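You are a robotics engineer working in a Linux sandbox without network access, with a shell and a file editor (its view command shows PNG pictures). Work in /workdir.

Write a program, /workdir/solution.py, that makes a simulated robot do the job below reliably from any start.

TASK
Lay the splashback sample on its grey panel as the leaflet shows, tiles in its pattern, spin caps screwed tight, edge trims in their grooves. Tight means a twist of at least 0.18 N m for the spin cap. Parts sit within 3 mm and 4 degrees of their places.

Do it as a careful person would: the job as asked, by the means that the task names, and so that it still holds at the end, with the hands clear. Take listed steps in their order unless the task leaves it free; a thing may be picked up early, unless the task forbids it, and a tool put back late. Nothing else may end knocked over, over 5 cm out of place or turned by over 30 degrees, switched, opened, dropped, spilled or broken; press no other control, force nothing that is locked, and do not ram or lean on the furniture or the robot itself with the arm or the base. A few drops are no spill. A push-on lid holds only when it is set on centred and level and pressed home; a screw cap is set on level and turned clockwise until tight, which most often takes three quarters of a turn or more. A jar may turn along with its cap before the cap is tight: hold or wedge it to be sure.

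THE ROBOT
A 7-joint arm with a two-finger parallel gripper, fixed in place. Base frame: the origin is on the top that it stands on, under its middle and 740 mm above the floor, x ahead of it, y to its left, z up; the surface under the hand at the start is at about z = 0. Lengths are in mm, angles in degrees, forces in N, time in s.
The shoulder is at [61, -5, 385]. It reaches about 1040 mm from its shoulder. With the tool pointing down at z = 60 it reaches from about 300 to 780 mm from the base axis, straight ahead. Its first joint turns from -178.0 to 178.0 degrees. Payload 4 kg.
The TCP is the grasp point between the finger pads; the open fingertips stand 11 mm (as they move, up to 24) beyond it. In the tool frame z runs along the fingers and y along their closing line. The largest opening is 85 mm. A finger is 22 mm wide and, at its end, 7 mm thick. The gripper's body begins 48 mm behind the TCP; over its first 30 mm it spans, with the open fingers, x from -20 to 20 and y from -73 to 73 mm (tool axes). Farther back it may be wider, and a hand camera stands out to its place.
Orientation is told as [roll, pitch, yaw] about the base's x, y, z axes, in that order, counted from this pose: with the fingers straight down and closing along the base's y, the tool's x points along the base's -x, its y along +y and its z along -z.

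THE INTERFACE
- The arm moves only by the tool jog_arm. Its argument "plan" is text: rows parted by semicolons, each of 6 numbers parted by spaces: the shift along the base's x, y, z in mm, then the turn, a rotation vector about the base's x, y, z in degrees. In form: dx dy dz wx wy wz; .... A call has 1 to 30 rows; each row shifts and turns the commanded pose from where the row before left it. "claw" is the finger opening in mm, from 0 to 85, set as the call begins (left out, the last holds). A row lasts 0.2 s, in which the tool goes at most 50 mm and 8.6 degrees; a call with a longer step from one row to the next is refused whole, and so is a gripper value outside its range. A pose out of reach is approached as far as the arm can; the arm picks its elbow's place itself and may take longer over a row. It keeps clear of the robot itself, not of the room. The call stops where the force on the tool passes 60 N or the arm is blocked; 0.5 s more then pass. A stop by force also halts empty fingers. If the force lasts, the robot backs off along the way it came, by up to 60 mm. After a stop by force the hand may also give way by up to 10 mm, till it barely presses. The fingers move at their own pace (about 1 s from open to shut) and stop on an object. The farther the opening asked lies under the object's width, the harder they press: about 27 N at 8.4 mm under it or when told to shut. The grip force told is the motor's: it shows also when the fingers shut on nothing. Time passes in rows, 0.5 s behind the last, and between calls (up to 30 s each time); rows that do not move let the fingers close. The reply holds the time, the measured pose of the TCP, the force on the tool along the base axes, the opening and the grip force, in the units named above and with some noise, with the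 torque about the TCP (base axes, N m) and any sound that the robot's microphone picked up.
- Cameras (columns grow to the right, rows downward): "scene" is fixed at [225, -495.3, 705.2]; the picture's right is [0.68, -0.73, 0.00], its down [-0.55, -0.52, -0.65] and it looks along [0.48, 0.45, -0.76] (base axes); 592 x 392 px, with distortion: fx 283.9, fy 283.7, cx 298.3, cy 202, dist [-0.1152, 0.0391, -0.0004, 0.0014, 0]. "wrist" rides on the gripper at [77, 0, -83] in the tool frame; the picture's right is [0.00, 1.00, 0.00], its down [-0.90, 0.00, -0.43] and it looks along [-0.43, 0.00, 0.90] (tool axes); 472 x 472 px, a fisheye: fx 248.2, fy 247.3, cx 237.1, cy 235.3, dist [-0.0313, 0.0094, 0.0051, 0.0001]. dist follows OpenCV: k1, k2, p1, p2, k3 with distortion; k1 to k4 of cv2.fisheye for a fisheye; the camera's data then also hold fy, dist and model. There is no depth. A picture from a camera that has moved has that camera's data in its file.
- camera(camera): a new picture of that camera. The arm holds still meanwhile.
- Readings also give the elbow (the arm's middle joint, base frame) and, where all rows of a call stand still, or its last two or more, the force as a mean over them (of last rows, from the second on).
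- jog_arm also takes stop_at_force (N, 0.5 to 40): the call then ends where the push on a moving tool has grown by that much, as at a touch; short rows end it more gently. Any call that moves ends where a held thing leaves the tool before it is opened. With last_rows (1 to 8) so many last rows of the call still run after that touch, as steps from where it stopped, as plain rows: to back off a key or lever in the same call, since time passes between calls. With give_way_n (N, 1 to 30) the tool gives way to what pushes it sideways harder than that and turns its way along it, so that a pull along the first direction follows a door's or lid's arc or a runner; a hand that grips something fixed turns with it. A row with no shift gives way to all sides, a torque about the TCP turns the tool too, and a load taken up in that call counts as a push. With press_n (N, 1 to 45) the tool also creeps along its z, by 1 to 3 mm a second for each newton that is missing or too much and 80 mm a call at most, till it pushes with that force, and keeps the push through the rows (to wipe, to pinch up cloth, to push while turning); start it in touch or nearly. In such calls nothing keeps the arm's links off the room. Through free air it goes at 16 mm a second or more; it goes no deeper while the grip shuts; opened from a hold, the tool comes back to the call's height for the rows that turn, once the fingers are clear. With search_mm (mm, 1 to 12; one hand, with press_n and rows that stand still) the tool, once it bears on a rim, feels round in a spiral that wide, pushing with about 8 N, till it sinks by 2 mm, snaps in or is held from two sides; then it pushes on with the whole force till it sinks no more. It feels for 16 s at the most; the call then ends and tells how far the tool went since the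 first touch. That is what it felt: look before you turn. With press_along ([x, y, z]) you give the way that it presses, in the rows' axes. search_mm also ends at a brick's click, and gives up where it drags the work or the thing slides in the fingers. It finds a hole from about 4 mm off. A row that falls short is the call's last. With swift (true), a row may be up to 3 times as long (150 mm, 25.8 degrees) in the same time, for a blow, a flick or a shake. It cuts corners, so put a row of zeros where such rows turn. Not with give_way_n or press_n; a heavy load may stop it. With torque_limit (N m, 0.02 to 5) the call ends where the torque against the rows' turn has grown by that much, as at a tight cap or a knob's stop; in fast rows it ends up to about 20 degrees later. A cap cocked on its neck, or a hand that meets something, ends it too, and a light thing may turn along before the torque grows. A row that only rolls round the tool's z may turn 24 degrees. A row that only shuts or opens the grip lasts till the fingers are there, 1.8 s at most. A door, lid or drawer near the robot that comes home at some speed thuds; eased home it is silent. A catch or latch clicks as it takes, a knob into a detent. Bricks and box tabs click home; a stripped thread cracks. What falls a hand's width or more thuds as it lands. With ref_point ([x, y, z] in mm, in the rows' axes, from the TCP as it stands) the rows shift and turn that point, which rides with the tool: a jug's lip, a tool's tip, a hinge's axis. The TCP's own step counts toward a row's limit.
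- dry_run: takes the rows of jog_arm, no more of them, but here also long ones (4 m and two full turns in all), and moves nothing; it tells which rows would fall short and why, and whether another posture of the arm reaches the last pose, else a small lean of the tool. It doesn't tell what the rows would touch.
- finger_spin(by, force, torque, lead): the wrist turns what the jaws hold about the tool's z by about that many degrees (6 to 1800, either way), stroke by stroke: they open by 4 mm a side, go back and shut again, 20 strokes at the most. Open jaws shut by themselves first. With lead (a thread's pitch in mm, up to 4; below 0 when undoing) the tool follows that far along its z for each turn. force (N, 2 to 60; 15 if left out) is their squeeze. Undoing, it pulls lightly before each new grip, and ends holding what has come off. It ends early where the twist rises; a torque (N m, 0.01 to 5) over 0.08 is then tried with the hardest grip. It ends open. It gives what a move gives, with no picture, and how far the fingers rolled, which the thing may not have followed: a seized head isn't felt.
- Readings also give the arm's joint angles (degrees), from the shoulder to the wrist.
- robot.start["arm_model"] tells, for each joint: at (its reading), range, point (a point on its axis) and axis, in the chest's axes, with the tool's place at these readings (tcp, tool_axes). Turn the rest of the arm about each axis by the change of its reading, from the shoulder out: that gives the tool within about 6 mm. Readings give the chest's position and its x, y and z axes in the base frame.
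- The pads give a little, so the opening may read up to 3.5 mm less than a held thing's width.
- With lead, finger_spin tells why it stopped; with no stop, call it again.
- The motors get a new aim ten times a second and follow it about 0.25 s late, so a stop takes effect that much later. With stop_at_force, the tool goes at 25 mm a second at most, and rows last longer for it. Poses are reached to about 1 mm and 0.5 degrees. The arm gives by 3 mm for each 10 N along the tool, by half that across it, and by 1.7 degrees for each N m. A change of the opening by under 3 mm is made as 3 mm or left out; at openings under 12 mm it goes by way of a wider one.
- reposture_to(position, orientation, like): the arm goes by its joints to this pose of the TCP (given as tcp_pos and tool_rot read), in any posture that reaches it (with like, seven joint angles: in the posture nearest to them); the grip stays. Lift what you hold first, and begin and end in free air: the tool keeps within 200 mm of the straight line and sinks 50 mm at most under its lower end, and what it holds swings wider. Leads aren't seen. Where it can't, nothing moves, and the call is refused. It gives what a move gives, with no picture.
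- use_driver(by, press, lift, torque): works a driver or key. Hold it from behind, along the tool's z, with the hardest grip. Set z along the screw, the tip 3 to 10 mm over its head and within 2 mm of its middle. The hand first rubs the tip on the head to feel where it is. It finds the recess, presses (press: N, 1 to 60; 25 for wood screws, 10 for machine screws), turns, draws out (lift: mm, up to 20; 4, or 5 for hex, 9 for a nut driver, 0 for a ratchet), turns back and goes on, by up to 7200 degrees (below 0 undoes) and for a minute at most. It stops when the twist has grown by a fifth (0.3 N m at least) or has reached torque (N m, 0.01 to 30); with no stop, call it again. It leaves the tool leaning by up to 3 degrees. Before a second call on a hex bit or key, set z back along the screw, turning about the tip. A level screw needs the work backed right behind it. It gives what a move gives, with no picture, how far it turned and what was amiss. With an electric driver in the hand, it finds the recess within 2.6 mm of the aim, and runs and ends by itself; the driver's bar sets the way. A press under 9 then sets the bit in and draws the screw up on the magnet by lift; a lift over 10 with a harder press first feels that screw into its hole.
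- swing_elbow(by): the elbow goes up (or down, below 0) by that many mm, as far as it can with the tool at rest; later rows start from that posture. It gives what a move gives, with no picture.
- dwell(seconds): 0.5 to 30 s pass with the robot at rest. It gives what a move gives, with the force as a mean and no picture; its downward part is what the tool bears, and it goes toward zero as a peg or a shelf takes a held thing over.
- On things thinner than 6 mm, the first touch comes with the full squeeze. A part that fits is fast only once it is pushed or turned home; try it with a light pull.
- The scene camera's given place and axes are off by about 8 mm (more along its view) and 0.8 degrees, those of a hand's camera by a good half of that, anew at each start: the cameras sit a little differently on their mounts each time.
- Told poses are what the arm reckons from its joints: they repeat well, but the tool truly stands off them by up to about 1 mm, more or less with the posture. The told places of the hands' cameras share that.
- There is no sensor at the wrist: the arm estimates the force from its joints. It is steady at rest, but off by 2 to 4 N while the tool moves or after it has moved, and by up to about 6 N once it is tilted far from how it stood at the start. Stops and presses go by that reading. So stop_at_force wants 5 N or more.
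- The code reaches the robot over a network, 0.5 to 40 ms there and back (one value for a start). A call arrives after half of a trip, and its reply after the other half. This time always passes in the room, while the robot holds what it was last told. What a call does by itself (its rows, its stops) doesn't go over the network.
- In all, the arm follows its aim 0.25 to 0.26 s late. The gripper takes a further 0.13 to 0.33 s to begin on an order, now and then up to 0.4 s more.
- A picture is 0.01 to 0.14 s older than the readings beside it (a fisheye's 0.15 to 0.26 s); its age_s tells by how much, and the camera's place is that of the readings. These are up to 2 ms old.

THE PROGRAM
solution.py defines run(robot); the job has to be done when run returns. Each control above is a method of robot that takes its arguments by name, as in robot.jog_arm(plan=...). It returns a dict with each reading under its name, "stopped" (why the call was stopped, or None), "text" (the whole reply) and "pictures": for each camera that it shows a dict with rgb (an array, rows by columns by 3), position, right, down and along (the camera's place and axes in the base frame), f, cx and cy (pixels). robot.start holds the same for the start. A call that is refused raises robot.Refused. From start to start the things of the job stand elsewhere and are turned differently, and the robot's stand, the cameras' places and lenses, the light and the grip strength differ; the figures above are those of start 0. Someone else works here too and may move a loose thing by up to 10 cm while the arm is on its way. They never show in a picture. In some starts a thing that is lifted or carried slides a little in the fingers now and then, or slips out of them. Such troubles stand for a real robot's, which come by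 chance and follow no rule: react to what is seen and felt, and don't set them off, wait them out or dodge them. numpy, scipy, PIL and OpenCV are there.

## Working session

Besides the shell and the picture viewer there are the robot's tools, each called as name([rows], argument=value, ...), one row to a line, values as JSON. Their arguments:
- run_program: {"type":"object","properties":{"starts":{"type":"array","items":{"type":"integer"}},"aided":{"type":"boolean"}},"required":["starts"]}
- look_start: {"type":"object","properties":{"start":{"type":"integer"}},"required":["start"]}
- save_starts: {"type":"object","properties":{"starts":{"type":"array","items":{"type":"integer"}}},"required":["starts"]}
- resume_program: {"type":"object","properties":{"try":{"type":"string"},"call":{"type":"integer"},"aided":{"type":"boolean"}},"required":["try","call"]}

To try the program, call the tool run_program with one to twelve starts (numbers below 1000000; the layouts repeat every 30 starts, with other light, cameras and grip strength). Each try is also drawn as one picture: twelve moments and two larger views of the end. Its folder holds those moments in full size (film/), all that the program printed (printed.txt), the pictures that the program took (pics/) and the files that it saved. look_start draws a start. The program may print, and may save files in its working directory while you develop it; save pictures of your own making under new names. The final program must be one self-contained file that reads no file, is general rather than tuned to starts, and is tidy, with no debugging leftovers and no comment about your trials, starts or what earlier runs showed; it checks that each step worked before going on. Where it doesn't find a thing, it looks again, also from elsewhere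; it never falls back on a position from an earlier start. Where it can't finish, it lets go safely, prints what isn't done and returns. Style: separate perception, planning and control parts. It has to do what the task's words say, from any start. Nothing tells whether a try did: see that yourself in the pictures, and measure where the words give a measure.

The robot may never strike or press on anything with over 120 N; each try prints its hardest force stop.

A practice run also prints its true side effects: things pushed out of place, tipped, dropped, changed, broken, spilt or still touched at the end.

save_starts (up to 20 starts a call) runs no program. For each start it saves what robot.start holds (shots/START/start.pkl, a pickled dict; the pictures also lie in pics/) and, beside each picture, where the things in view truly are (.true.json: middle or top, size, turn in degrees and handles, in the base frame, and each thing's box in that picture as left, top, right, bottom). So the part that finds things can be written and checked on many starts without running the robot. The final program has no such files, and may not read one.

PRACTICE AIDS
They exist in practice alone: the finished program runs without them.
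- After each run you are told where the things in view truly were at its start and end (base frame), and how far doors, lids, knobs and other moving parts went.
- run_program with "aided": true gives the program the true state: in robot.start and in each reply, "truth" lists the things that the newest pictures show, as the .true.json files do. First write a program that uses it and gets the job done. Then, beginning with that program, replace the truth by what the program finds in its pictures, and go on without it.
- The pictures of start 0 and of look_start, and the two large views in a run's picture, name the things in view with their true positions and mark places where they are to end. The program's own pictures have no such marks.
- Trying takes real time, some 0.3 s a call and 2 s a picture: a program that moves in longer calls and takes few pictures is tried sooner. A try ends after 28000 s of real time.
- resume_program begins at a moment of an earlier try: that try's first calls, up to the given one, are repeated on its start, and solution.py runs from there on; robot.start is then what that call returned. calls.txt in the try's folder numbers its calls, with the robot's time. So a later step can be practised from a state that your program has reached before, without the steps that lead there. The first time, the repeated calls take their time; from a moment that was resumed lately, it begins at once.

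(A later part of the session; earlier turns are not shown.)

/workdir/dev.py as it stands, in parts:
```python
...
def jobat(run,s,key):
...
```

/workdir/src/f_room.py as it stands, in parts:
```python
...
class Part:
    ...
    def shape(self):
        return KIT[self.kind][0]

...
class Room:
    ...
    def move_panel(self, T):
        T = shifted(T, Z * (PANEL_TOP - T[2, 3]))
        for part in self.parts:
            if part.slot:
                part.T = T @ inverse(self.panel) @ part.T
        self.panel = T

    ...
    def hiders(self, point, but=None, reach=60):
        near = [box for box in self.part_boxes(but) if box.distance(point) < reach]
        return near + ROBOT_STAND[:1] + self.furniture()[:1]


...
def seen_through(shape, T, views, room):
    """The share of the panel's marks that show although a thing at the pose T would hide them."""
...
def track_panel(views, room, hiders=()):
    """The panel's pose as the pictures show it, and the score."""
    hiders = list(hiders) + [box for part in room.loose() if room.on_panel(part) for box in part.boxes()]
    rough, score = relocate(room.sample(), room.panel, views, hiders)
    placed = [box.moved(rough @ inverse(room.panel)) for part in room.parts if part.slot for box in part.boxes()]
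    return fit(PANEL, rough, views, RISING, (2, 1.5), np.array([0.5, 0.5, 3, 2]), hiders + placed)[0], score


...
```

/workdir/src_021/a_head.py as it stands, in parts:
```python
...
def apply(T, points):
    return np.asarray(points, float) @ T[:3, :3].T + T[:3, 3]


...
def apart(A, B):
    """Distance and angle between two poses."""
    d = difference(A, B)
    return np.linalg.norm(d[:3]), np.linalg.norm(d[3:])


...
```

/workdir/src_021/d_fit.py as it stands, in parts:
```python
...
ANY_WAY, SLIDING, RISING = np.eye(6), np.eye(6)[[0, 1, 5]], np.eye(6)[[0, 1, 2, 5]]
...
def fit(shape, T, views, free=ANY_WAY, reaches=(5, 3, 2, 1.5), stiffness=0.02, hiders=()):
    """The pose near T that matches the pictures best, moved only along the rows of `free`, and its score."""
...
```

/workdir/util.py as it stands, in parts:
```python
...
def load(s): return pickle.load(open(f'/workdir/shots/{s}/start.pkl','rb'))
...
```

```bash
cd /workdir; cat src/r_job.py
```

```text
# ========================================================================= the job

SURVEY = ((-300, -290), (-430, -130), (-290, -60), (0, -290), (260, -330), (410, -280), (300, -140), (440, -50), (300, 10))
FARTHER = ((-430, -300), (-330, 60), (-120, -150), (120, -150), (130, -320), (540, -170), (300, -440), (-330, -440), (420, 100), (-480, 30))
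THREAD, CAP_WIDTH, TWIST = 3.0, 27.3, 0.35      # the cap's pitch and width, and the torque in N m at which its last strokes end
PATIENCE = 25                                   # steps for one place


class Job:
    def __init__(self, robot):
        self.room = Room()
        router = Router(Kinematics(robot.start), self.room)
        self.planner, self.arm = Planner(router), Arm(robot, router)
        self.slots, self.taken_from = [], None

    # ---- getting to know the bench

    def find_work(self):
        """Find the panel and the leaflet, and read the pattern."""
        arm, room = self.arm, self.room
        arm.follow([shifted(arm.aim, Z * max(0, 340 - arm.aim[2, 3]))], claw=85.0)
        for bearing in (0, 40, -40, 80, -80):
            panel, score = find_panel([arm.look_at(turn(Z, bearing) @ X * 370, 430)])
            if score < SURE:
                continue
            views = []
            for x, y in ((-70, 70), (90, 70), (100, 140), (-20, 0)):
                views.append(arm.look_at(apply(panel, (x, y, -PANEL_TOP)), 400))
                panel, score = calibrate(views, panel)
                if score < SURE:
                    break
                leaflet, score = find_leaflet(views, panel)
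                pattern = read_pattern(views, leaflet)
                if len(views) > 1 and score > SURE and pattern:
                    room.panel, room.leaflet, room.unexplored, self.slots = panel, leaflet, 64.0, slots_for(pattern)
                    return
        raise Trouble("the panel and the leaflet were not found")

    def calibrate(self):
        arm, room = self.arm, self.room
        stations = ((60, 0, 0), (40, -20, -45), (0, 20, -90), (-40, -20, -135), (-60, 0, 180))
        views = [arm.look_at(apply(room.panel, (x, y, 0)), 165, [yaw_of(room.panel) + yaw]) for x, y, yaw in stations]
        room.panel, score = calibrate(views, room.panel)
        arm.optics.grey = chroma(shade(views, apply(room.panel, lattice(range(-140, 141, 10), range(-70, 71, 10), [0]))))
        trace("calibrate", score, difference(np.eye(4), arm.optics.mount), room.panel[:3, 3], yaw_of(room.panel))

    def survey(self):
        arm, room = self.arm, self.room
        heading = yaw_of(room.leaflet)
        views = [arm.look_at(apply(room.leaflet, (x, y, 0)), 270, [heading, heading + 180]) for x, y in SURVEY]
        room.trays = [(shape, find_tray(shape, views, room.leaflet, side)[0]) for shape, side in ((TILE_TRAY, -1), (PARTS_TRAY, 1))]
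        review(views, room)
        room.unexplored = 0.0
        trace("survey", {k: room.missing(k) for k in KIT if room.missing(k)})

    def look_around(self, point, height=210.0):
        """Two pictures of the point, from different sides."""
        first = self.arm.look_at(point + Z * 10, height)
        side = unit(np.cross(Z, point)) * 45
        return [first, self.arm.look_at(point + side * np.sign(side @ (point - first.pose[:3, 3]) + 1e-6), height - 30, [yaw_of(first.tool) + d for d in (90, 270)])]

    def examine(self, part):
        """Look closely at a part, a trim from its sides and ends; returns whether it is there. If not, it is forgotten."""
        part.studied = True
        if part.shape.ends:
            for _ in range(2):
                end, point = part.shape.points[:, 0].max() + 40, part.middle + Z * 5
                stations = [(yaw_of(part.T) + turned, distance) for turned, distance in ((0, end), (90, 55), (180, end), (270, 55))]
                views = [self.arm.look_at(point - turn(Z, yaw) @ X * distance, 155, [yaw]) for yaw, distance in stations]
                there = study(part, views, self.room)
                if not there or part.score > 1.7 * SURE or np.linalg.norm(part.middle + Z * 5 - point) < 10:
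                    break
        else:
            there = track(part, self.look_around(part.middle, 170), self.room)
        trace("examined", part.kind, there, part.score, part.middle, tilt_of(part.T), true_near(part.middle, part.kind.split()[-1]))
        if not there:
            self.room.forget(part)
            self.room.phantoms += [part] * part.doubtful
        return there

    def inspect(self):
        """Look at the sample: find the panel if it has been moved, and take note of the parts that are no longer in their places."""
        room = self.room
        views = [self.arm.look_at(apply(room.panel, (x, 0, 0)), 215) for x in (-70, 70, 0)]
        panel, score = track_panel(views, room)
        if score < SURE:
            raise Trouble("the panel is not in sight")
        room.move_panel(panel)
        review(views, room)
        for part in [part for part in room.parts if part.slot and part.kind != "cap"]:
            if not (track(part, views, room) and part.slot.holds(part.T, room.panel)):
                trace("DOUBT", part.slot.name, part.slot.offset(part.T, room.panel))
                part.T = room.panel @ part.slot.local
                if self.examine(part) and not part.slot.holds(part.T, room.panel, 1.15):
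                    trace("OUT", part.slot.name, part.slot.offset(part.T, room.panel))
                    part.slot = None
            if part.slot:
                part.T = room.panel @ part.slot.local

    def find(self, kind):
        """Make sure that a loose part of the kind is known, looking farther and farther from where the hand is."""
        room, here = self.room, self.arm.tool[:3, 3] * (1, 1, 0)
        stations = sorted(apply(room.leaflet, [(x, y, 0) for x, y in SURVEY + FARTHER]), key=lambda point: np.linalg.norm(point - here))
        for point in stations:
            for part in sorted(room.loose(), key=lambda part: -part.score):
                if part in room.parts and part.shape.ends and not part.studied and not part.shape.stands_tall(part.T) \
                        and (part.kind == kind or room.on_panel(part) or (part.doubtful and "trim" in kind)):
                    self.examine(part)
            if room.loose(kind):
                return
            review(self.look_around(point, 250), room)
        room.phantoms.clear()

    # ---- taking and putting down

    def pick(self, plan):
        """Take the part, after a close look at it; returns the plan as it stands after that look."""
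        arm, room, planner, part = self.arm, self.room, self.planner, plan.part
        arm.grip(85)
        views = [] if part.shape.ends else [arm.look_at(part.middle, 180, [yaw_of(plan.pick.tool) + 180 + d for d in (45, -45)])]
        for _ in range(3):
            arm.travel([plan.pick.posture])
            views.append(arm.look())
            before = part.T
            if not (track(part, views[-1:], room) and track(part, views, room)):
                room.forget(part)
                raise Trouble(f"the {part.shape.name} is no longer where it was")
            trace("pick", part.kind, part.middle, tilt_of(part.T), part.score, difference(before, part.T), true_near(part.middle, part.kind.split()[-1]))
            same = planner.transfers(part, planner.picks(part, part.T, arm.joints, [plan.grasp]), plan.goal)
            plan = next(iter(same or planner.transfers(part, planner.picks(part, part.T, arm.joints), plan.goal)), None)
            if not plan:
                raise Trouble(f"the {part.shape.name} cannot be taken as planned")
            if np.abs(plan.pick.posture - arm.joints).max() < 12:
                break
        part.tried, part.studied = part.tried + [plan.grasp], False
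        arm.grip(plan.pick.opening)
        arm.move(shifted(plan.pick.tool, plan.pick.way))
        arm.feel(-plan.pick.way, 9.0, 5.0)
        if apart(arm.tool, plan.pick.tool)[0] > 3.5:
            raise Trouble(f"the fingers met something on their way to the {part.shape.name}")
        arm.grip(0)
        if arm.gap < 2 or arm.gap > plan.grasp.width + 2.5:
            if arm.gap < 2 and part.paint == "grey" and room.on_panel(part):
                room.phantoms.append(part)
            if part in room.phantoms or part.shape.stands_tall(part.T):
                room.forget(part)
            raise Trouble(f"the fingers did not shut on the {part.shape.name}")
        if arm.gap < plan.grasp.width - 2.5:        # held by some edge: that will do to bring it into the open
            plan = plan._replace(grasp=plan.grasp._replace(width=arm.gap, exact=False), goal=planner.parking(part, [part.shape.resting_turn(part.T)]))
            if arm.feel(Z * 6, 6.0, 2.0):
                raise Trouble(f"the fingers hold something other than the {part.shape.name}")
        room.parts.remove(part)
        arm.part, arm.grasp, self.taken_from, part.tried = part, plan.grasp, part.T, []
        arm.move(shifted(arm.aim, Z * 12), shifted(arm.aim, plan.pick.way + Z * 5), step=8.0)
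        return plan

    def sight(self):
        """Look at the held part; returns the picture and whether the part has moved in the fingers."""
        arm, view = self.arm, self.arm.look()
        H, score = in_hand(arm.part, arm.grasp.H, view)
        distance, angle = apart(inverse(H), inverse(arm.grasp.H))
        trace("sight", score, difference(inverse(arm.grasp.H), inverse(H)))
        if score > 0.7 * SURE:
            arm.grasp = arm.grasp._replace(H=H)
        arm.part.T = view.tool @ inverse(arm.grasp.H)
        return view, score > 0.7 * SURE and (distance > 5 or angle > 4)

    def carry(self, goal):
        """Bring the held part to the start of its way down to the goal; returns that transfer and a picture from there."""
        arm = self.arm
        self.sight()
        for _ in range(3):
            here = Stop(arm.tool, None, arm.joints, arm.gap)
            plans = self.planner.transfers(arm.part, [(0, arm.grasp, here)], goal, 3)
            if not plans:
                break
            arm.travel(plan.place.posture for plan in plans)
            view, moved = self.sight()
            if not moved:
                return min(plans, key=lambda plan: np.abs(plan.place.posture - arm.joints).max()), view
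        raise Trouble(f"the {arm.part.shape.name} cannot be put down as it is held")

    def release(self, stop):
        """Let go of the held part where it is and draw back; returns the part."""
        arm, part = self.arm, self.arm.part
        part.T = arm.tool @ inverse(arm.grasp.H)
        self.room.parts.append(part)
        arm.let_go(stop.opening)
        arm.move(shifted(arm.aim, stop.way), step=8.0)
        arm.grip(85)
        return part

    def put_down(self, goal):
        """Set the held part on a free place. If it cannot rest as it is held, see where it falls."""
        arm = self.arm
        plan, _ = self.carry(goal)
        arm.move(shifted(plan.target @ arm.grasp.H, Z * 28))
        self.sight()
        arm.move(shifted(plan.target @ arm.grasp.H, Z * 22), step=6.0)
        tall = arm.part.shape.stands_tall(plan.target)
        arm.feel(-Z * (62 if tall else 32), 6.0, 2.0)
        part = self.release(plan.place)
        if part.shape.slope(plan.target) > 2 or (abs(part.T[2, 3] - plan.target[2, 3]) > 6 and not tall):
            self.room.forget(part)
            review(self.look_around(part.middle * (1, 1, 0)), self.room)
        else:
            part.T = shifted(plan.target, (part.T - plan.target)[:3, 3] * (1, 1, 0))
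        trace("put down", part.kind, part.middle, true_near(part.middle))

    def poke(self, stop, way, force, shift=0 * Z):
        """From the stop, push along the way with the shut fingertips, drag what they press on by the shift, and draw back."""
        arm = self.arm
        arm.grip(0)
        arm.travel([stop.posture])
        arm.move(shifted(stop.tool, stop.way * 0.3))
        arm.home_in(stop.tool)
        arm.feel(way, force, 1.5)
        if shift.any():
            arm.wipe(shift)
        back = shifted(arm.aim, -unit(way) * min(np.linalg.norm(way), 12))
        arm.move(back, shifted(back, stop.way), step=8.0)
        arm.grip(85)

    def shove(self, plan):
        """Push or drag a part toward where it can be taken."""
        part, before = plan.part, plan.part.middle
        if not self.examine(part) or np.linalg.norm(part.middle - before) > 2.5:
            return
        shift = (plan.way + plan.shift) * (1, 1, 0)
        self.planner.shoves.append((before, unit(shift)))
        self.poke(plan.stop, plan.way, 6.0 if plan.shift.any() else 10.0, plan.shift)
        self.room.forget(part)
        review(self.look_around(part.middle + shift), self.room)
        trace("shoved", part.kind, plan.way, plan.shift, [(p.middle.round(1), true_near(p.middle)) for p in self.room.loose(part.kind)])

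    # ---- fitting parts into the sample

    def aim_at(self, view):
        """The panel's pose as the picture shows it. Part and panel are measured in one picture, so that the camera's errors cancel."""
        panel, score = track_panel([view], self.room, [box.grown(1.5) for box in self.arm.part.boxes()])
        trace("panel", score, difference(self.room.panel, panel))
        if score < 0.7 * SURE:
            raise Trouble("the panel is no longer where it was")
        self.room.move_panel(panel)
        return panel

    def hover(self, slot):
        """Bring the held part over its place, following the panel if it has been moved; returns the transfer, and its target on the panel."""
        for _ in range(3):
            before = self.room.panel
            plan, view = self.carry(slot.goal(before))
            self.aim_at(view)
            if apart(before @ slot.local, self.room.panel @ slot.local)[0] < 8:
                return plan, inverse(before) @ plan.target
        raise Trouble("the panel does not keep its place")

    def take_aim(self, slot, local):
        """Measure the held part against the panel from close by.

        A trim hides its groove, so it is set down beside it. That also levels it and tells how deep it sits in the fingers.
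        """
        arm = self.arm
        arm.move(shifted(self.room.panel @ slot.aside @ local @ arm.grasp.H, Z * (slot.entry + 9)))
        if not slot.shape.ends:
            self.aim_at(self.sight()[0])
            return
        if not arm.feel(-Z * (slot.entry + 20), 9.0, 2.0):
            raise Trouble("the trim does not meet the panel")
        view, before = arm.look(), arm.grasp.H
        arm.part.T = view.tool @ inverse(before)
        arm.grasp = arm.grasp._replace(H=on_tongue(arm.part, before, view, self.aim_at(view)))
        trace("touch", difference(inverse(before), inverse(arm.grasp.H)), (view.tool @ inverse(arm.grasp.H))[:3, 3], true_near(arm.part.middle, "trim"))
        arm.move(shifted(arm.aim, Z * 6), step=4.0)

    def lower(self, slot, seat):
        """Lower the held part till the tool is at the seat or is stopped; returns how high it stays, and whether feeling round made it sink."""
        arm = self.arm
        arm.feel(Z * (seat[2, 3] - arm.tool[2, 3] - (0 if slot.cell[1] else 2.5)))
        first = arm.tool[2, 3] - seat[2, 3]
        if slot.shape is POST and first > 1.2:
            arm.wiggle_in()
        height = arm.tool[2, 3] - seat[2, 3]
        trace("lowered", first, height, difference(arm.tool, seat))
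        return height, first - height > 3.5

    def slide_in(self, slot, start, way, seat):
        """Dip the held trim's front end into its groove, slide it along the way to the groove's end, and lower it level."""
        arm = self.arm
        dip = np.cross(Z, unit(way)) * np.degrees(4.5 / (2 * slot.shape.boxes[1].half[0]))
        arm.home_in(nudged(start, np.r_[Z * 2, dip]) @ arm.grasp.H)
        if self.lower(slot, seat)[0] < 4:
            met = arm.feel(2 * way, 6.0, 1.5)
            trace("slid", met, slot.offset(arm.tool @ inverse(arm.grasp.H), self.room.panel))
            arm.move(nudged(arm.aim @ inverse(arm.grasp.H), np.r_[-0.6 * unit(way), -dip]) @ arm.grasp.H, step=1.0)

    def insert(self, slot):
        """Fit the held part into its place, and let go of it."""
        arm, room = self.arm, self.room
        plan, local = self.hover(slot)
        for count, (x, y) in enumerate(slot.tries):
            self.take_aim(slot, local)
            target, axes = room.panel @ local, (room.panel @ slot.local)[:3, :3]
            start, seat = shifted(target, axes @ (x, y, slot.entry + 3)), plan.goal.tools(target, arm.grasp)
            if slot.shape.ends and x:
                self.slide_in(slot, start, -x * axes[:, 0], seat)
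            else:
                arm.home_in(start @ arm.grasp.H)
            height, sank = self.lower(slot, seat)
            self.sight()
            trace("inserted", slot.offset(arm.part.T, room.panel), true_near(arm.part.middle, slot.name.split()[-1]))
            if slot.shape is CAP and height < 6:
                arm.move(shifted(arm.aim, Z * (slot.entry + 15)), step=6.0)
                arm.grasp = arm.grasp._replace(H=END_FOR_END @ arm.grasp.H)
                raise Trouble("the cap does not catch on the thread: it is upside down")
            nearly = height < 11 and slot.within_reach(arm.part.T, room.panel) if slot.shape is TILE else slot.shape is POST and count > 1 and height < 8
            if -5 < height < slot.slack or sank or nearly:
                self.check(self.release(plan.place), slot)
                return
            arm.move(shifted(arm.aim, Z * max(5, slot.entry + 9 - height)), step=6.0)
        raise Trouble(f"the {slot.name} does not go in")

    def check(self, part, slot):
        """Look at a part that has just been let go of in the sample."""
        arm, room = self.arm, self.room
        if slot.shape is CAP:
            self.cap_height(part, slot)
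            return
        before = part.T
        part.T = min(lookalikes(part.shape, room.panel @ slot.local), key=lambda T: apart(T, before)[1])
        views = [arm.look(), arm.look_at(part.middle + unit(np.cross(Z, arm.tool[:3, 0])) * 40, 150, [yaw_of(arm.tool) + d for d in (90, 270)])]
        panel, score = track_panel(views, room)
        if score > SURE:
            room.move_panel(panel)
        if not (self.examine(part) if part.shape.ends else track(part, views, room, [before])):
            room.forget(part)
            raise Trouble(f"the {slot.name} is not in its place")
        trace("RESULT", slot.name, part.score, slot.offset(part.T, room.panel), part.middle, true_near(part.middle, slot.name.split()[-1]))

    def align(self, part, slot):
        """Push a tile that lies nearly in its place till it sits well."""
        for _ in range(5):
            push = slot.within_reach(part.T, self.room.panel) and slot.correction(part.T, self.room.panel)
            stop = push and self.planner.push(part, *push, self.arm.joints)
            trace("nudge", push, stop and lean_of(stop.tool))
            if not stop:
                return
            _, direction, run_up = push
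            self.poke(stop, direction * run_up, 16.0 if direction[2] else 8.0)
            self.check(part, slot)

    def cap_height(self, part, slot):
        """How high the cap stands above the tiles, by a picture; its pose is brought up to date."""
        view, seat = self.arm.look(), self.room.panel @ slot.local
        guesses = search(CAP, [seat], lattice((-1.5, 0, 1.5), (-1.5, 0, 1.5), np.arange(-2, slot.entry + 3)), [view], 1, "red")
        T, score = best_fit(CAP, guesses, [view], free=np.eye(6)[:3], stiffness=np.array([1, 1, 0.02]))
        trace("cap", score, T[:3, 3] - seat[:3, 3])
        if score < 0.7 * SURE:
            raise Trouble("the cap is not on its post")
        part.T = T
        return T[2, 3] - seat[2, 3]

    def stroke(self, start, centre, sweep, opening, **limit):
        """Turn the cap by one stroke and go back with open fingers; returns how far it was turned."""
        def along(angle):
            return flat_pose(*(centre - Z * THREAD * angle / 360), -angle) @ inverse(pose(centre)) @ start

        arm = self.arm
        arm.grip(0)
        if abs(arm.gap - CAP_WIDTH) > 2.5:
            raise Trouble("the fingers did not shut on the cap")
        stopped = arm.follow([along(a) for a in np.linspace(0, sweep, sweep // 6 + 1)[1:]], turn_step=8.0, **limit)
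        turned = float(np.clip(-difference(start, arm.aim)[5], 0, sweep - 1)) if stopped else sweep
        trace("stroke", turned, arm.state["torque"])
        arm.grip(opening)
        arm.follow([along(a) for a in np.linspace(turned, 0, int(turned / 7.5) + 2)[1:]], turn_step=8.0)
        return turned

    def tighten(self, part, slot):
        """Turn the cap clockwise till it is down on the tiles, and either resists twice in a row or has been turned well past that."""
        arm, seat = self.arm, self.room.panel @ slot.local
        stop, sweep = self.planner.strokes(seat, arm.joints)
        if not stop:
            raise Trouble("the cap is out of reach for turning")
        arm.grip(stop.opening + 8)
        arm.travel([stop.posture])
        arm.move(shifted(stop.tool, Z * 12))
        arm.home_in(stop.tool)
        start, centre = arm.aim, seat[:3, 3] + (arm.aim - stop.tool)[:3, 3]
        height = self.cap_height(part, slot)
        for _ in range(6):
            last = height < 6
            left, resisted = 360 * (height + 2.5 if last else min(height - 4, 2 * THREAD)) / THREAD, 0
            while left > 0 and resisted < 2:
                turned = self.stroke(start, centre, sweep, stop.opening, **{"torque_limit": TWIST} if last else {})
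                left, resisted = left - turned, resisted + 1 if turned < sweep else 0
            height = self.cap_height(part, slot)
            if last and height < 3:
                arm.grip(stop.opening + 8)
                arm.move(shifted(arm.aim, stop.way))
                part.T = seat
                return
        raise Trouble("the cap does not go down")

    # ---- the job, step by step

    def advance(self, slot):
        """Take one step toward filling the slot."""
        room = self.room
        self.find(slot.kind)
        for part in room.loose(slot.kind):
            if slot.within_reach(part.T, room.panel):
                if slot.shape is CAP:
                    self.tighten(part, slot)
                if slot.shape is TILE:
                    self.align(part, slot)
                if slot.holds(part.T, room.panel):
                    part.T, part.slot = room.panel @ slot.local, slot
                    return
        plan = self.planner.next_step(slot, self.arm.joints)
        if not plan:
            raise Trouble(f"no {slot.shape.name} was found that can be taken")
        if isinstance(plan, Shove):
            return self.shove(plan)
        trace("plan", plan.cost, "slot" if plan.goal.slot else "park", lean_of(plan.pick.tool), lean_of(plan.place.tool), plan.grasp.width)
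        plan = self.pick(plan)
        return self.insert(slot) if plan.goal.slot else self.put_down(plan.goal)

    def free_hand(self):
        """Put down what is held, or else open the fingers, and draw the hand up."""
        arm = self.arm
        if arm.part:
            arm.follow([shifted(arm.aim, Z * max(0, 85 - apply(arm.tool, arm.body)[:, 2].min()))], 10.0)
            self.sight()
            goal = self.planner.unloading(arm.part, arm.grasp, Stop(arm.tool, None, arm.joints, arm.gap))
            self.put_down(goal or Goal([(self.taken_from, 0)], PICK_RISE))
        arm.grip(min(85, arm.gap + 10))
        arm.follow([shifted(arm.aim, Z * max(0, 110 - arm.tool[2, 3]))], 10.0)
        arm.grip(85)

    def recover(self):
        """After some trouble: free the hand, and see how things lie around it and, while a part is lost, back along its last way."""
        room, here, back = self.room, self.arm.tool[:3, 3], self.arm.came_from
        points = np.linspace(here, back, int(np.linalg.norm(here - back) / 130 + 1.5)) * (1, 1, 0)
        self.free_hand()
        for point in points:
            views = self.look_around(point)
            track_trays(views, room, point)
            review(views, room)
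            if not room.dropped:
                break
        if PANEL.boxes[0].moved(room.panel).distance(points).min() < 80:
            self.inspect()

    def open_slots(self):
        return [slot for slot in self.slots if not any(part.slot is slot for part in self.room.parts)]

    def work(self):
        self.find_work()
        self.calibrate()
        self.survey()
        self.assemble()

    def assemble(self):
        steps, troubled, inspected = collections.Counter(), False, False
        while self.open_slots() or not inspected:
            slot = next(iter(self.open_slots()), None)
            steps[slot] += 1
            if steps[slot] > PATIENCE:
                raise Trouble("too many tries")
            mark(self, slot)
            try:
                if troubled:
                    troubled = False
                    self.recover()
                elif not slot or (slot.kind == "cap" and slot.name.startswith("far left") and steps[slot] == 1):
                    self.inspect()
                    inspected = not slot
                else:
                    self.advance(slot)
            except (Trouble, self.arm.robot.Refused) as trouble:
                print(f"{slot.name if slot else 'last look'}: {trouble}")
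                trace("TROUBLE", trouble)
                troubled = True

    def finish(self):
        """Leave the hand empty and clear of the work, and tell what is not done."""
        for _ in range(3):
            try:
                self.free_hand()
                break
            except Trouble as trouble:
                print(f"letting go: {trouble}")
        undone = [slot.name for slot in self.open_slots()] if self.slots else ["the whole sample"]
        print("Not done: " + ", ".join(undone) + "." if undone else "The sample is laid.")
```

```bash
cd /workdir; cat a20.py; cat dev.py; cat src/x_exp.py src/z_run.py; cat tr.sh; grep -c . tp2.out; grep -i "none\|no way" tp2.out
```

```text
from dev import *
for s in (202,199,187,195):
    job=jobat('021',s,None); r=job.room; L=job.log
    idx=[i for i,l in enumerate(L) if l['tag']==L[-1]['tag']][:3]; V=[job.view(i) for i in idx]
    trims=[p for p in r.parts if 'trim' in p.kind]; out=[]
    for t in trims:
        T=t.T; sc=judge(t.kind,T,V,r,t,SLIDING,stiffness=np.array([0.1,0.1,0.5]))[1]; f=fit(t.shape,T,V,SLIDING,(3,2,1.5),np.array([.1,.1,.5]),r.hiders(t.middle,t,200))[1]
        col=[painted(t.shape,T,np.zeros((1,3)),[v],'grey')[0] for v in V]; st=seen_through(t.shape,T,V,r)
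        r.parts.remove(t); before=list(r.parts); discover(V,r,'grey',['long trim','short trim','post']); new=[p for p in r.parts if p not in before]
        print(s,idx,t.kind,t.middle,'judge %.2f fit %.2f through %.2f'%(sc,f,st),np.array(col),[(p.kind,p.middle.round(),round(tilt_of(p.T)),round(p.score,2)) for p in new])
        r.parts=before+[t]
    del job,L,V
import glob,pickle,json,time,sys
from util import rd,save,mont,bright,grid,cam,Cam,load
exec(''.join(open(f).read() for f in sorted(glob.glob('/workdir/src/[a-w]_*.py'))))
np.set_printoptions(precision=2,suppress=True,linewidth=170)
def toolT(s): return pose(s['tcp_pos'],Rotation.from_euler('xyz',s['tool_rot'],degrees=True).as_matrix()@TOOL_DOWN)
def mkview(l,o): return View(l['pic'],toolT(l['state']),round(min(85,l['state']['finger_gap'])),o)
NOM=pose([77.2,0,-83.1],np.array([[0,1,0],[-0.9027,0,-0.4303],[-0.4303,0,0.9027]]).T)
def fview(path,gap=85,mount=np.eye(4)):
    d=json.load(open(path+'.json')); d['rgb']=rd(path+'.png'); o=Optics(); o.mount=mount; v=View(d,np.eye(4),gap,o); return View(d,v.told@inverse(NOM),gap,o)
def draw(view,items,k=3,crop=None,g=0.7,pad=25):
    im=cv2.resize(bright(view.rgb.astype(np.uint8),g),None,fx=k,fy=k,interpolation=cv2.INTER_CUBIC); allp=[]
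    for shape,T in items:
        e=shape.visible(inverse(T)[:3,:3]@view.pose[:3,3]+inverse(T)[:3,3]); p=view.project(apply(T,e[:,0])); allp.append(p)
        for u in (p+0.5)*k-0.5:
            if 0<=u[0]<im.shape[1]-1 and 0<=u[1]<im.shape[0]-1: im[int(round(u[1])),int(round(u[0]))]=(0,255,0) if k<5 else (0,255,0); cv2.circle(im,(int(round(u[0])),int(round(u[1]))),1 if k>4 else 0,(0,255,0),-1)
    if crop:
        c=(np.mean([allp[0].min(0),allp[0].max(0)],0)*k).astype(int) if len(allp[0]) else np.array([236*k]*2); h=crop*k//2
        im=cv2.copyMakeBorder(im,h,h,h,h,0); c=np.clip(c,0,472*k-1); im=im[c[1]:c[1]+2*h,c[0]:c[0]+2*h]
    return im
def ortho(view,T,x,y,res):
    a,b=np.meshgrid(np.arange(x[0],x[1],res),np.arange(y[1],y[0],-res))
    return np.clip(cv2.remap(view.rgb,view.project(apply(T,np.stack([a,b,0*a],-1))).astype(np.float32),None,cv2.INTER_CUBIC),0,255).astype(np.uint8)
def getrun(s,run=None):
    d=sorted(glob.glob(f'/workdir/runs/{run or "*"}_start{s}/log.pkl'))[-1]; R=pickle.load(open(d,'rb'))
    o=R['optics']=Optics(); o.mount=R.get('mount',np.eye(4)); R['views']=[mkview(l,o) for l in R['log']]
    for v,l in zip(R['views'],R['log']): v.tag=l['tag']
    if 'grey' in R: o.grey=R['grey']
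    elif 'panel' in R: o.grey=chroma(shade([v for v in R['views'] if v.tag=='cal'],apply(R['panel'],lattice(range(-140,141,10),range(-70,71,10),[0]))))
    return R
def truth(s):
    out={}
    for c in ('scene','wrist'):
        for t in json.load(open(f'/workdir/shots/{s%30}/pics/000_{c}.true.json'))['things']: out[(t['name'],tuple(t['centre']))]=t
    return list(out.values())
def mosaic(V,T,x,y,res):
    a,b=np.meshgrid(np.arange(x[0],x[1],res),np.arange(y[1],y[0],-res)); P=apply(T,np.stack([a,b,0*a],-1)); out=np.zeros(a.shape+(3,),np.uint8); best=np.full(a.shape,1e9)
    for v in V:
        px=v.project(P).astype(np.float32); d=np.linalg.norm(P-v.pose[:3,3],axis=-1)+1e6*(cv2.remap(v.clear,px,None,cv2.INTER_LINEAR)<0.99); m=d<best; best[m]=d[m]
        out[m]=np.clip(cv2.remap(v.rgb,px,None,cv2.INTER_CUBIC),0,255)[m]
    return out
def jobat(run,s,key):
    R=pickle.load(open(f'/workdir/runs/{run}_start{s}/log.pkl','rb')); S=R['snaps'][key] if key is not None else R
    st=pickle.load(open(f'/workdir/shots/{int(s)%30}/start.pkl','rb'))
    class P: start=st
    job=Job(P()); r=job.room; r.panel,r.leaflet,r.unexplored=S['panel'],S['leaflet'],0.0; r.trays=list(zip((TILE_TRAY,PARTS_TRAY),S['trays']))
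    job.slots=slots_for({(-1, -1): 'green', (-1, 0): 'cream', (-1, 1): 'blue', (0, -1): 'cream', (0, 0): 'blue', (0, 1): 'green', (1, -1): 'blue', (1, 0): 'green', (1, 1): 'cream'})
    job.arm.optics.mount,job.arm.optics.grey=S['mount'],S['grey']
    for k,T,sc,sl in S['parts']:
        p=Part(k,T,sc); p.slot=next((x for x in job.slots if x.name==sl),None); r.parts.append(p)
    job.log=R['log']; job.view=lambda i: mkview(R['log'][i],job.arm.optics)
    return job
def trace(*a): print('#',*[('%.2f'%x if isinstance(x,(float,np.floating)) else x) for x in a])

import re, pickle, time, traceback, base64, zlib
LOG=[]; TAG=['']; OUT=open('trace.txt','w'); NCALL=[0]
def trace(*a):
    print('#',*[('%.2f'%x if isinstance(x,(float,np.floating)) else x) for x in a],file=OUT,flush=True)
def look(self):
    self.command("dwell", seconds=0.5)
    o=self.robot.camera(camera="wrist"); NCALL[0]+=1
    LOG.append(dict(pic=o['pictures']['wrist'],state={k:v for k,v in self.state.items() if k not in('pictures','truth')},tag=TAG[0],truth=o.get('truth'),call=NCALL[0]))
    print('   pic',len(LOG)-1,file=OUT)
    return View(o["pictures"]["wrist"], self.tool, round(self.gap), self.optics)
Arm.look=look
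_command=Arm.command
def command(self,name,**k):
    NCALL[0]+=1
    try: r=_command(self,name,**k)
    except self.robot.Refused as e:
        print('   REFUSED',name,np.round(k.get('position',0)),np.round(k.get('like',0)),e,file=OUT); raise
    s=self.state; extra=[l for l in s['text'].split('\n') if l.split(':')[0].strip() not in ('t','tcp_pos','tool_rot','force','torque','finger_gap','grip_force','joint angles','elbow','chest position','chest axes','')]
    if name!='dwell' or 'heard' in s['text']: print('  ',NCALL[0],name[:4],s['t'],s['tcp_pos'],s['tool_rot'],'F',s['force'],'M',s['torque'][2],'g',s['finger_gap'],s['grip_force'],np.round(s['joint angles']).astype(int).tolist() if name[0]=='r' else '',{a:b for a,b in k.items() if a not in('plan','position','orientation','like')} or '',r or '',re.sub(r'joints allow.*?\]|mean force.*?\]|the commanded pose.*?got\.?','',' '.join(extra))[:420],file=OUT,flush=True)
    return r
Arm.command=command
np.set_printoptions(precision=2,suppress=True,linewidth=170)
def snap(job):
    r=job.room
    return dict(panel=r.panel,leaflet=r.leaflet,trays=[T for _,T in r.trays],parts=[(p.kind,p.T,p.score,p.slot and p.slot.name) for p in r.parts],mount=job.arm.optics.mount,grey=job.arm.optics.grey,kinds=[s.kind for s in job.slots],call=NCALL[0],aim=job.arm.aim)
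PAT={(-1, -1): 'green', (-1, 0): 'cream', (-1, 1): 'blue', (0, -1): 'cream', (0, 0): 'blue', (0, 1): 'green', (1, -1): 'blue', (1, 0): 'green', (1, 1): 'cream'}
def restore(job,S):
    r=job.room; r.panel,r.leaflet,r.unexplored=S['panel'],S['leaflet'],0.0; r.trays=list(zip((TILE_TRAY,PARTS_TRAY),S['trays'])); job.slots=slots_for(PAT)
    job.arm.optics.mount,job.arm.optics.grey=S['mount'],S['grey']; job.arm.aim=S['aim']; NCALL[0]=S['call']; r.parts=[]
    for k,T,sc,sl in S['parts']:
        p=Part(k,T,sc); p.slot=next((s for s in job.slots if s.name==sl),None); r.parts.append(p)
SNAPS={}
def dump(job):
    pickle.dump(dict(log=LOG,snaps=SNAPS,**snap(job)),open('log.pkl','wb'))

def true_near(p,name=""):
    name="tile" if name in COLOURS else name
    tr=LOG[-1].get('truth') or []
    c=[t for t in tr if name in t['name']]
    if not c: return None
    t=min(c,key=lambda t:np.linalg.norm(np.array(t['centre'])-p)); return 'T%s y%d t%d'%(t['centre'],t['yaw'],t['tilt']) if np.linalg.norm(np.array(t['centre'])-p)<60 else None
def resumed(robot,call=None):
    st=dict(robot.start); st.update(SNAP['start'])
    class P:
        start=st; Refused=robot.Refused
        def __getattr__(s,n): return getattr(robot,n)
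    if 'tcp_pos' not in st: st.update({k:v for k,v in robot.dwell(seconds=0.5).items() if k!='pictures'})
    job=Job(P()); restore(job,SNAP)
    if call: job.arm.aim=job.arm.tool; NCALL[0]=call
    return job
def mark(job,slot):
    name=slot.name if slot else 'end'; TAG[0]=name; SNAPS.setdefault(name,snap(job)); SNAPS[NCALL[0]]=snap(job); trace('=====',name,NCALL[0])
def main(robot,job=None):
    try:
        if job: job.assemble()
        else:
            job=Job(robot); TAG[0]='high'; job.find_work(); TAG[0]='cal'; job.calibrate(); TAG[0]='survey'; job.survey(); prepare(job); job.assemble()
    except Trouble as t: print('Giving up',t); trace('GIVING UP',t)
    except Exception: traceback.print_exc(file=OUT); print(traceback.format_exc()[-200:])
    try: job.finish()
    except Exception: traceback.print_exc(file=OUT); print(traceback.format_exc()[-200:])
    dump(job)
def prepare(job): pass


def run(robot):
    job = Job(robot)
    try:
        job.work()
    except Trouble as trouble:
        print(f"Giving up: {trouble}.")
    job.finish()
#!/bin/bash
# tr.sh run start : the trace without moves
grep -h "^#\|REFUSED\|Error" /workdir/runs/$1_start$2/trace.txt | grep -v "${3:-^# sight\|^# panel\|^# truth}" | cut -c3-${4:-170}
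64
```

```bash
cd /workdir; cat > a21.py <<'E'
from dev import *
for s in (202,199,187,195,190,191,194,197,193,198):
    R=pickle.load(open(f'/workdir/runs/021_start{s}/log.pkl','rb')); keys=list(R['snaps']); del R
    for key in ('far left cap','end'):
        if key not in keys: continue
        job=jobat('021',s,key); r=job.room; L=job.log
        idx=[i for i,l in enumerate(L) if l['tag']==key][:3]; V=[job.view(i) for i in idx]
        r.move_panel(track_panel(V,r)[0]); out=[]
        for sl in job.slots:
            if sl.shape.ends:
                T=r.panel@sl.local; me=next((p for p in r.parts if p.slot is sl),None)
                T2,f=fit(sl.shape,T,V,SLIDING,(3,2,1.5),np.array([.1,.1,.5]),r.hiders(apply(T,sl.shape.middle),me,200))
                e=fit(sl.shape.ends,T,V,SLIDING,(2,1.5),np.array([.3,.3,30]))[1]
                out.append('%s %.2f e%.2f d%.1f th%.2f'%(sl.name[:5],f,e,apart(T,T2)[0],seen_through(sl.shape,T,V,r)))
        print(s,key[:3],*out,sep=' | ')
        del job,L,V
E
python3 a21.py
```

```text
202 | far | long  0.52 e0.15 d2.6 th0.58 | left  0.29 e0.11 d1.2 th0.71 | right 0.57 e0.14 d0.4 th0.53
202 | end | long  0.83 e0.42 d0.7 th0.48 | left  0.81 e0.69 d0.4 th0.41 | right 0.75 e0.55 d0.4 th0.30
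199 | far | long  0.52 e0.22 d1.8 th0.53 | left  0.29 e0.19 d0.8 th0.57 | right 0.49 e0.17 d1.1 th0.55
199 | end | long  0.76 e0.61 d0.6 th0.53 | left  0.84 e0.62 d0.9 th0.35 | right 0.73 e0.58 d0.2 th0.19
187 | far | long  0.52 e0.22 d3.2 th0.56 | left  0.36 e0.11 d1.3 th0.56 | right 0.34 e0.20 d1.0 th0.58
187 | end | long  0.78 e0.60 d0.3 th0.49 | left  0.82 e0.61 d1.2 th0.34 | right 0.68 e0.55 d0.5 th0.49
195 | far | long  0.52 e0.15 d1.9 th0.61 | left  0.30 e0.15 d2.1 th0.52 | right 0.52 e0.16 d1.0 th0.61
195 | end | long  0.77 e0.48 d0.4 th0.40 | left  0.79 e0.49 d0.9 th0.42 | right 0.75 e0.52 d0.5 th0.20
190 | far | long  0.50 e0.14 d2.7 th0.55 | left  0.53 e0.12 d0.6 th0.51 | right 0.28 e0.12 d0.9 th0.58
190 | end | long  0.80 e0.63 d0.7 th0.50 | left  0.80 e0.57 d1.0 th0.31 | right 0.75 e0.57 d0.4 th0.51
191 | far | long  0.49 e0.14 d2.3 th0.54 | left  0.54 e0.14 d0.5 th0.48 | right 0.29 e0.20 d1.5 th0.58
191 | end | long  0.78 e0.53 d0.2 th0.49 | left  0.81 e0.58 d1.1 th0.45 | right 0.74 e0.57 d0.6 th0.12
194 | far | long  0.48 e0.13 d0.3 th0.59 | left  0.36 e0.18 d0.5 th0.52 | right 0.32 e0.08 d2.2 th0.64
194 | end | long  0.80 e0.51 d0.6 th0.49 | left  0.83 e0.59 d0.5 th0.21 | right 0.74 e0.53 d0.3 th0.36
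197 | far | long  0.48 e0.15 d2.5 th0.53 | left  0.37 e0.18 d1.1 th0.50 | right 0.30 e0.16 d1.6 th0.60
197 | end | long  0.79 e0.57 d0.3 th0.49 | left  0.82 e0.61 d0.5 th0.31 | right 0.75 e0.53 d0.3 th0.27
193 | far | long  0.52 e0.12 d1.0 th0.69 | left  0.36 e0.18 d1.4 th0.66 | right 0.54 e0.14 d0.6 th0.62
198 | far | long  0.50 e0.09 d2.2 th0.52 | left  0.52 e0.16 d1.8 th0.56 | right 0.28 e0.12 d0.8 th0.70
```

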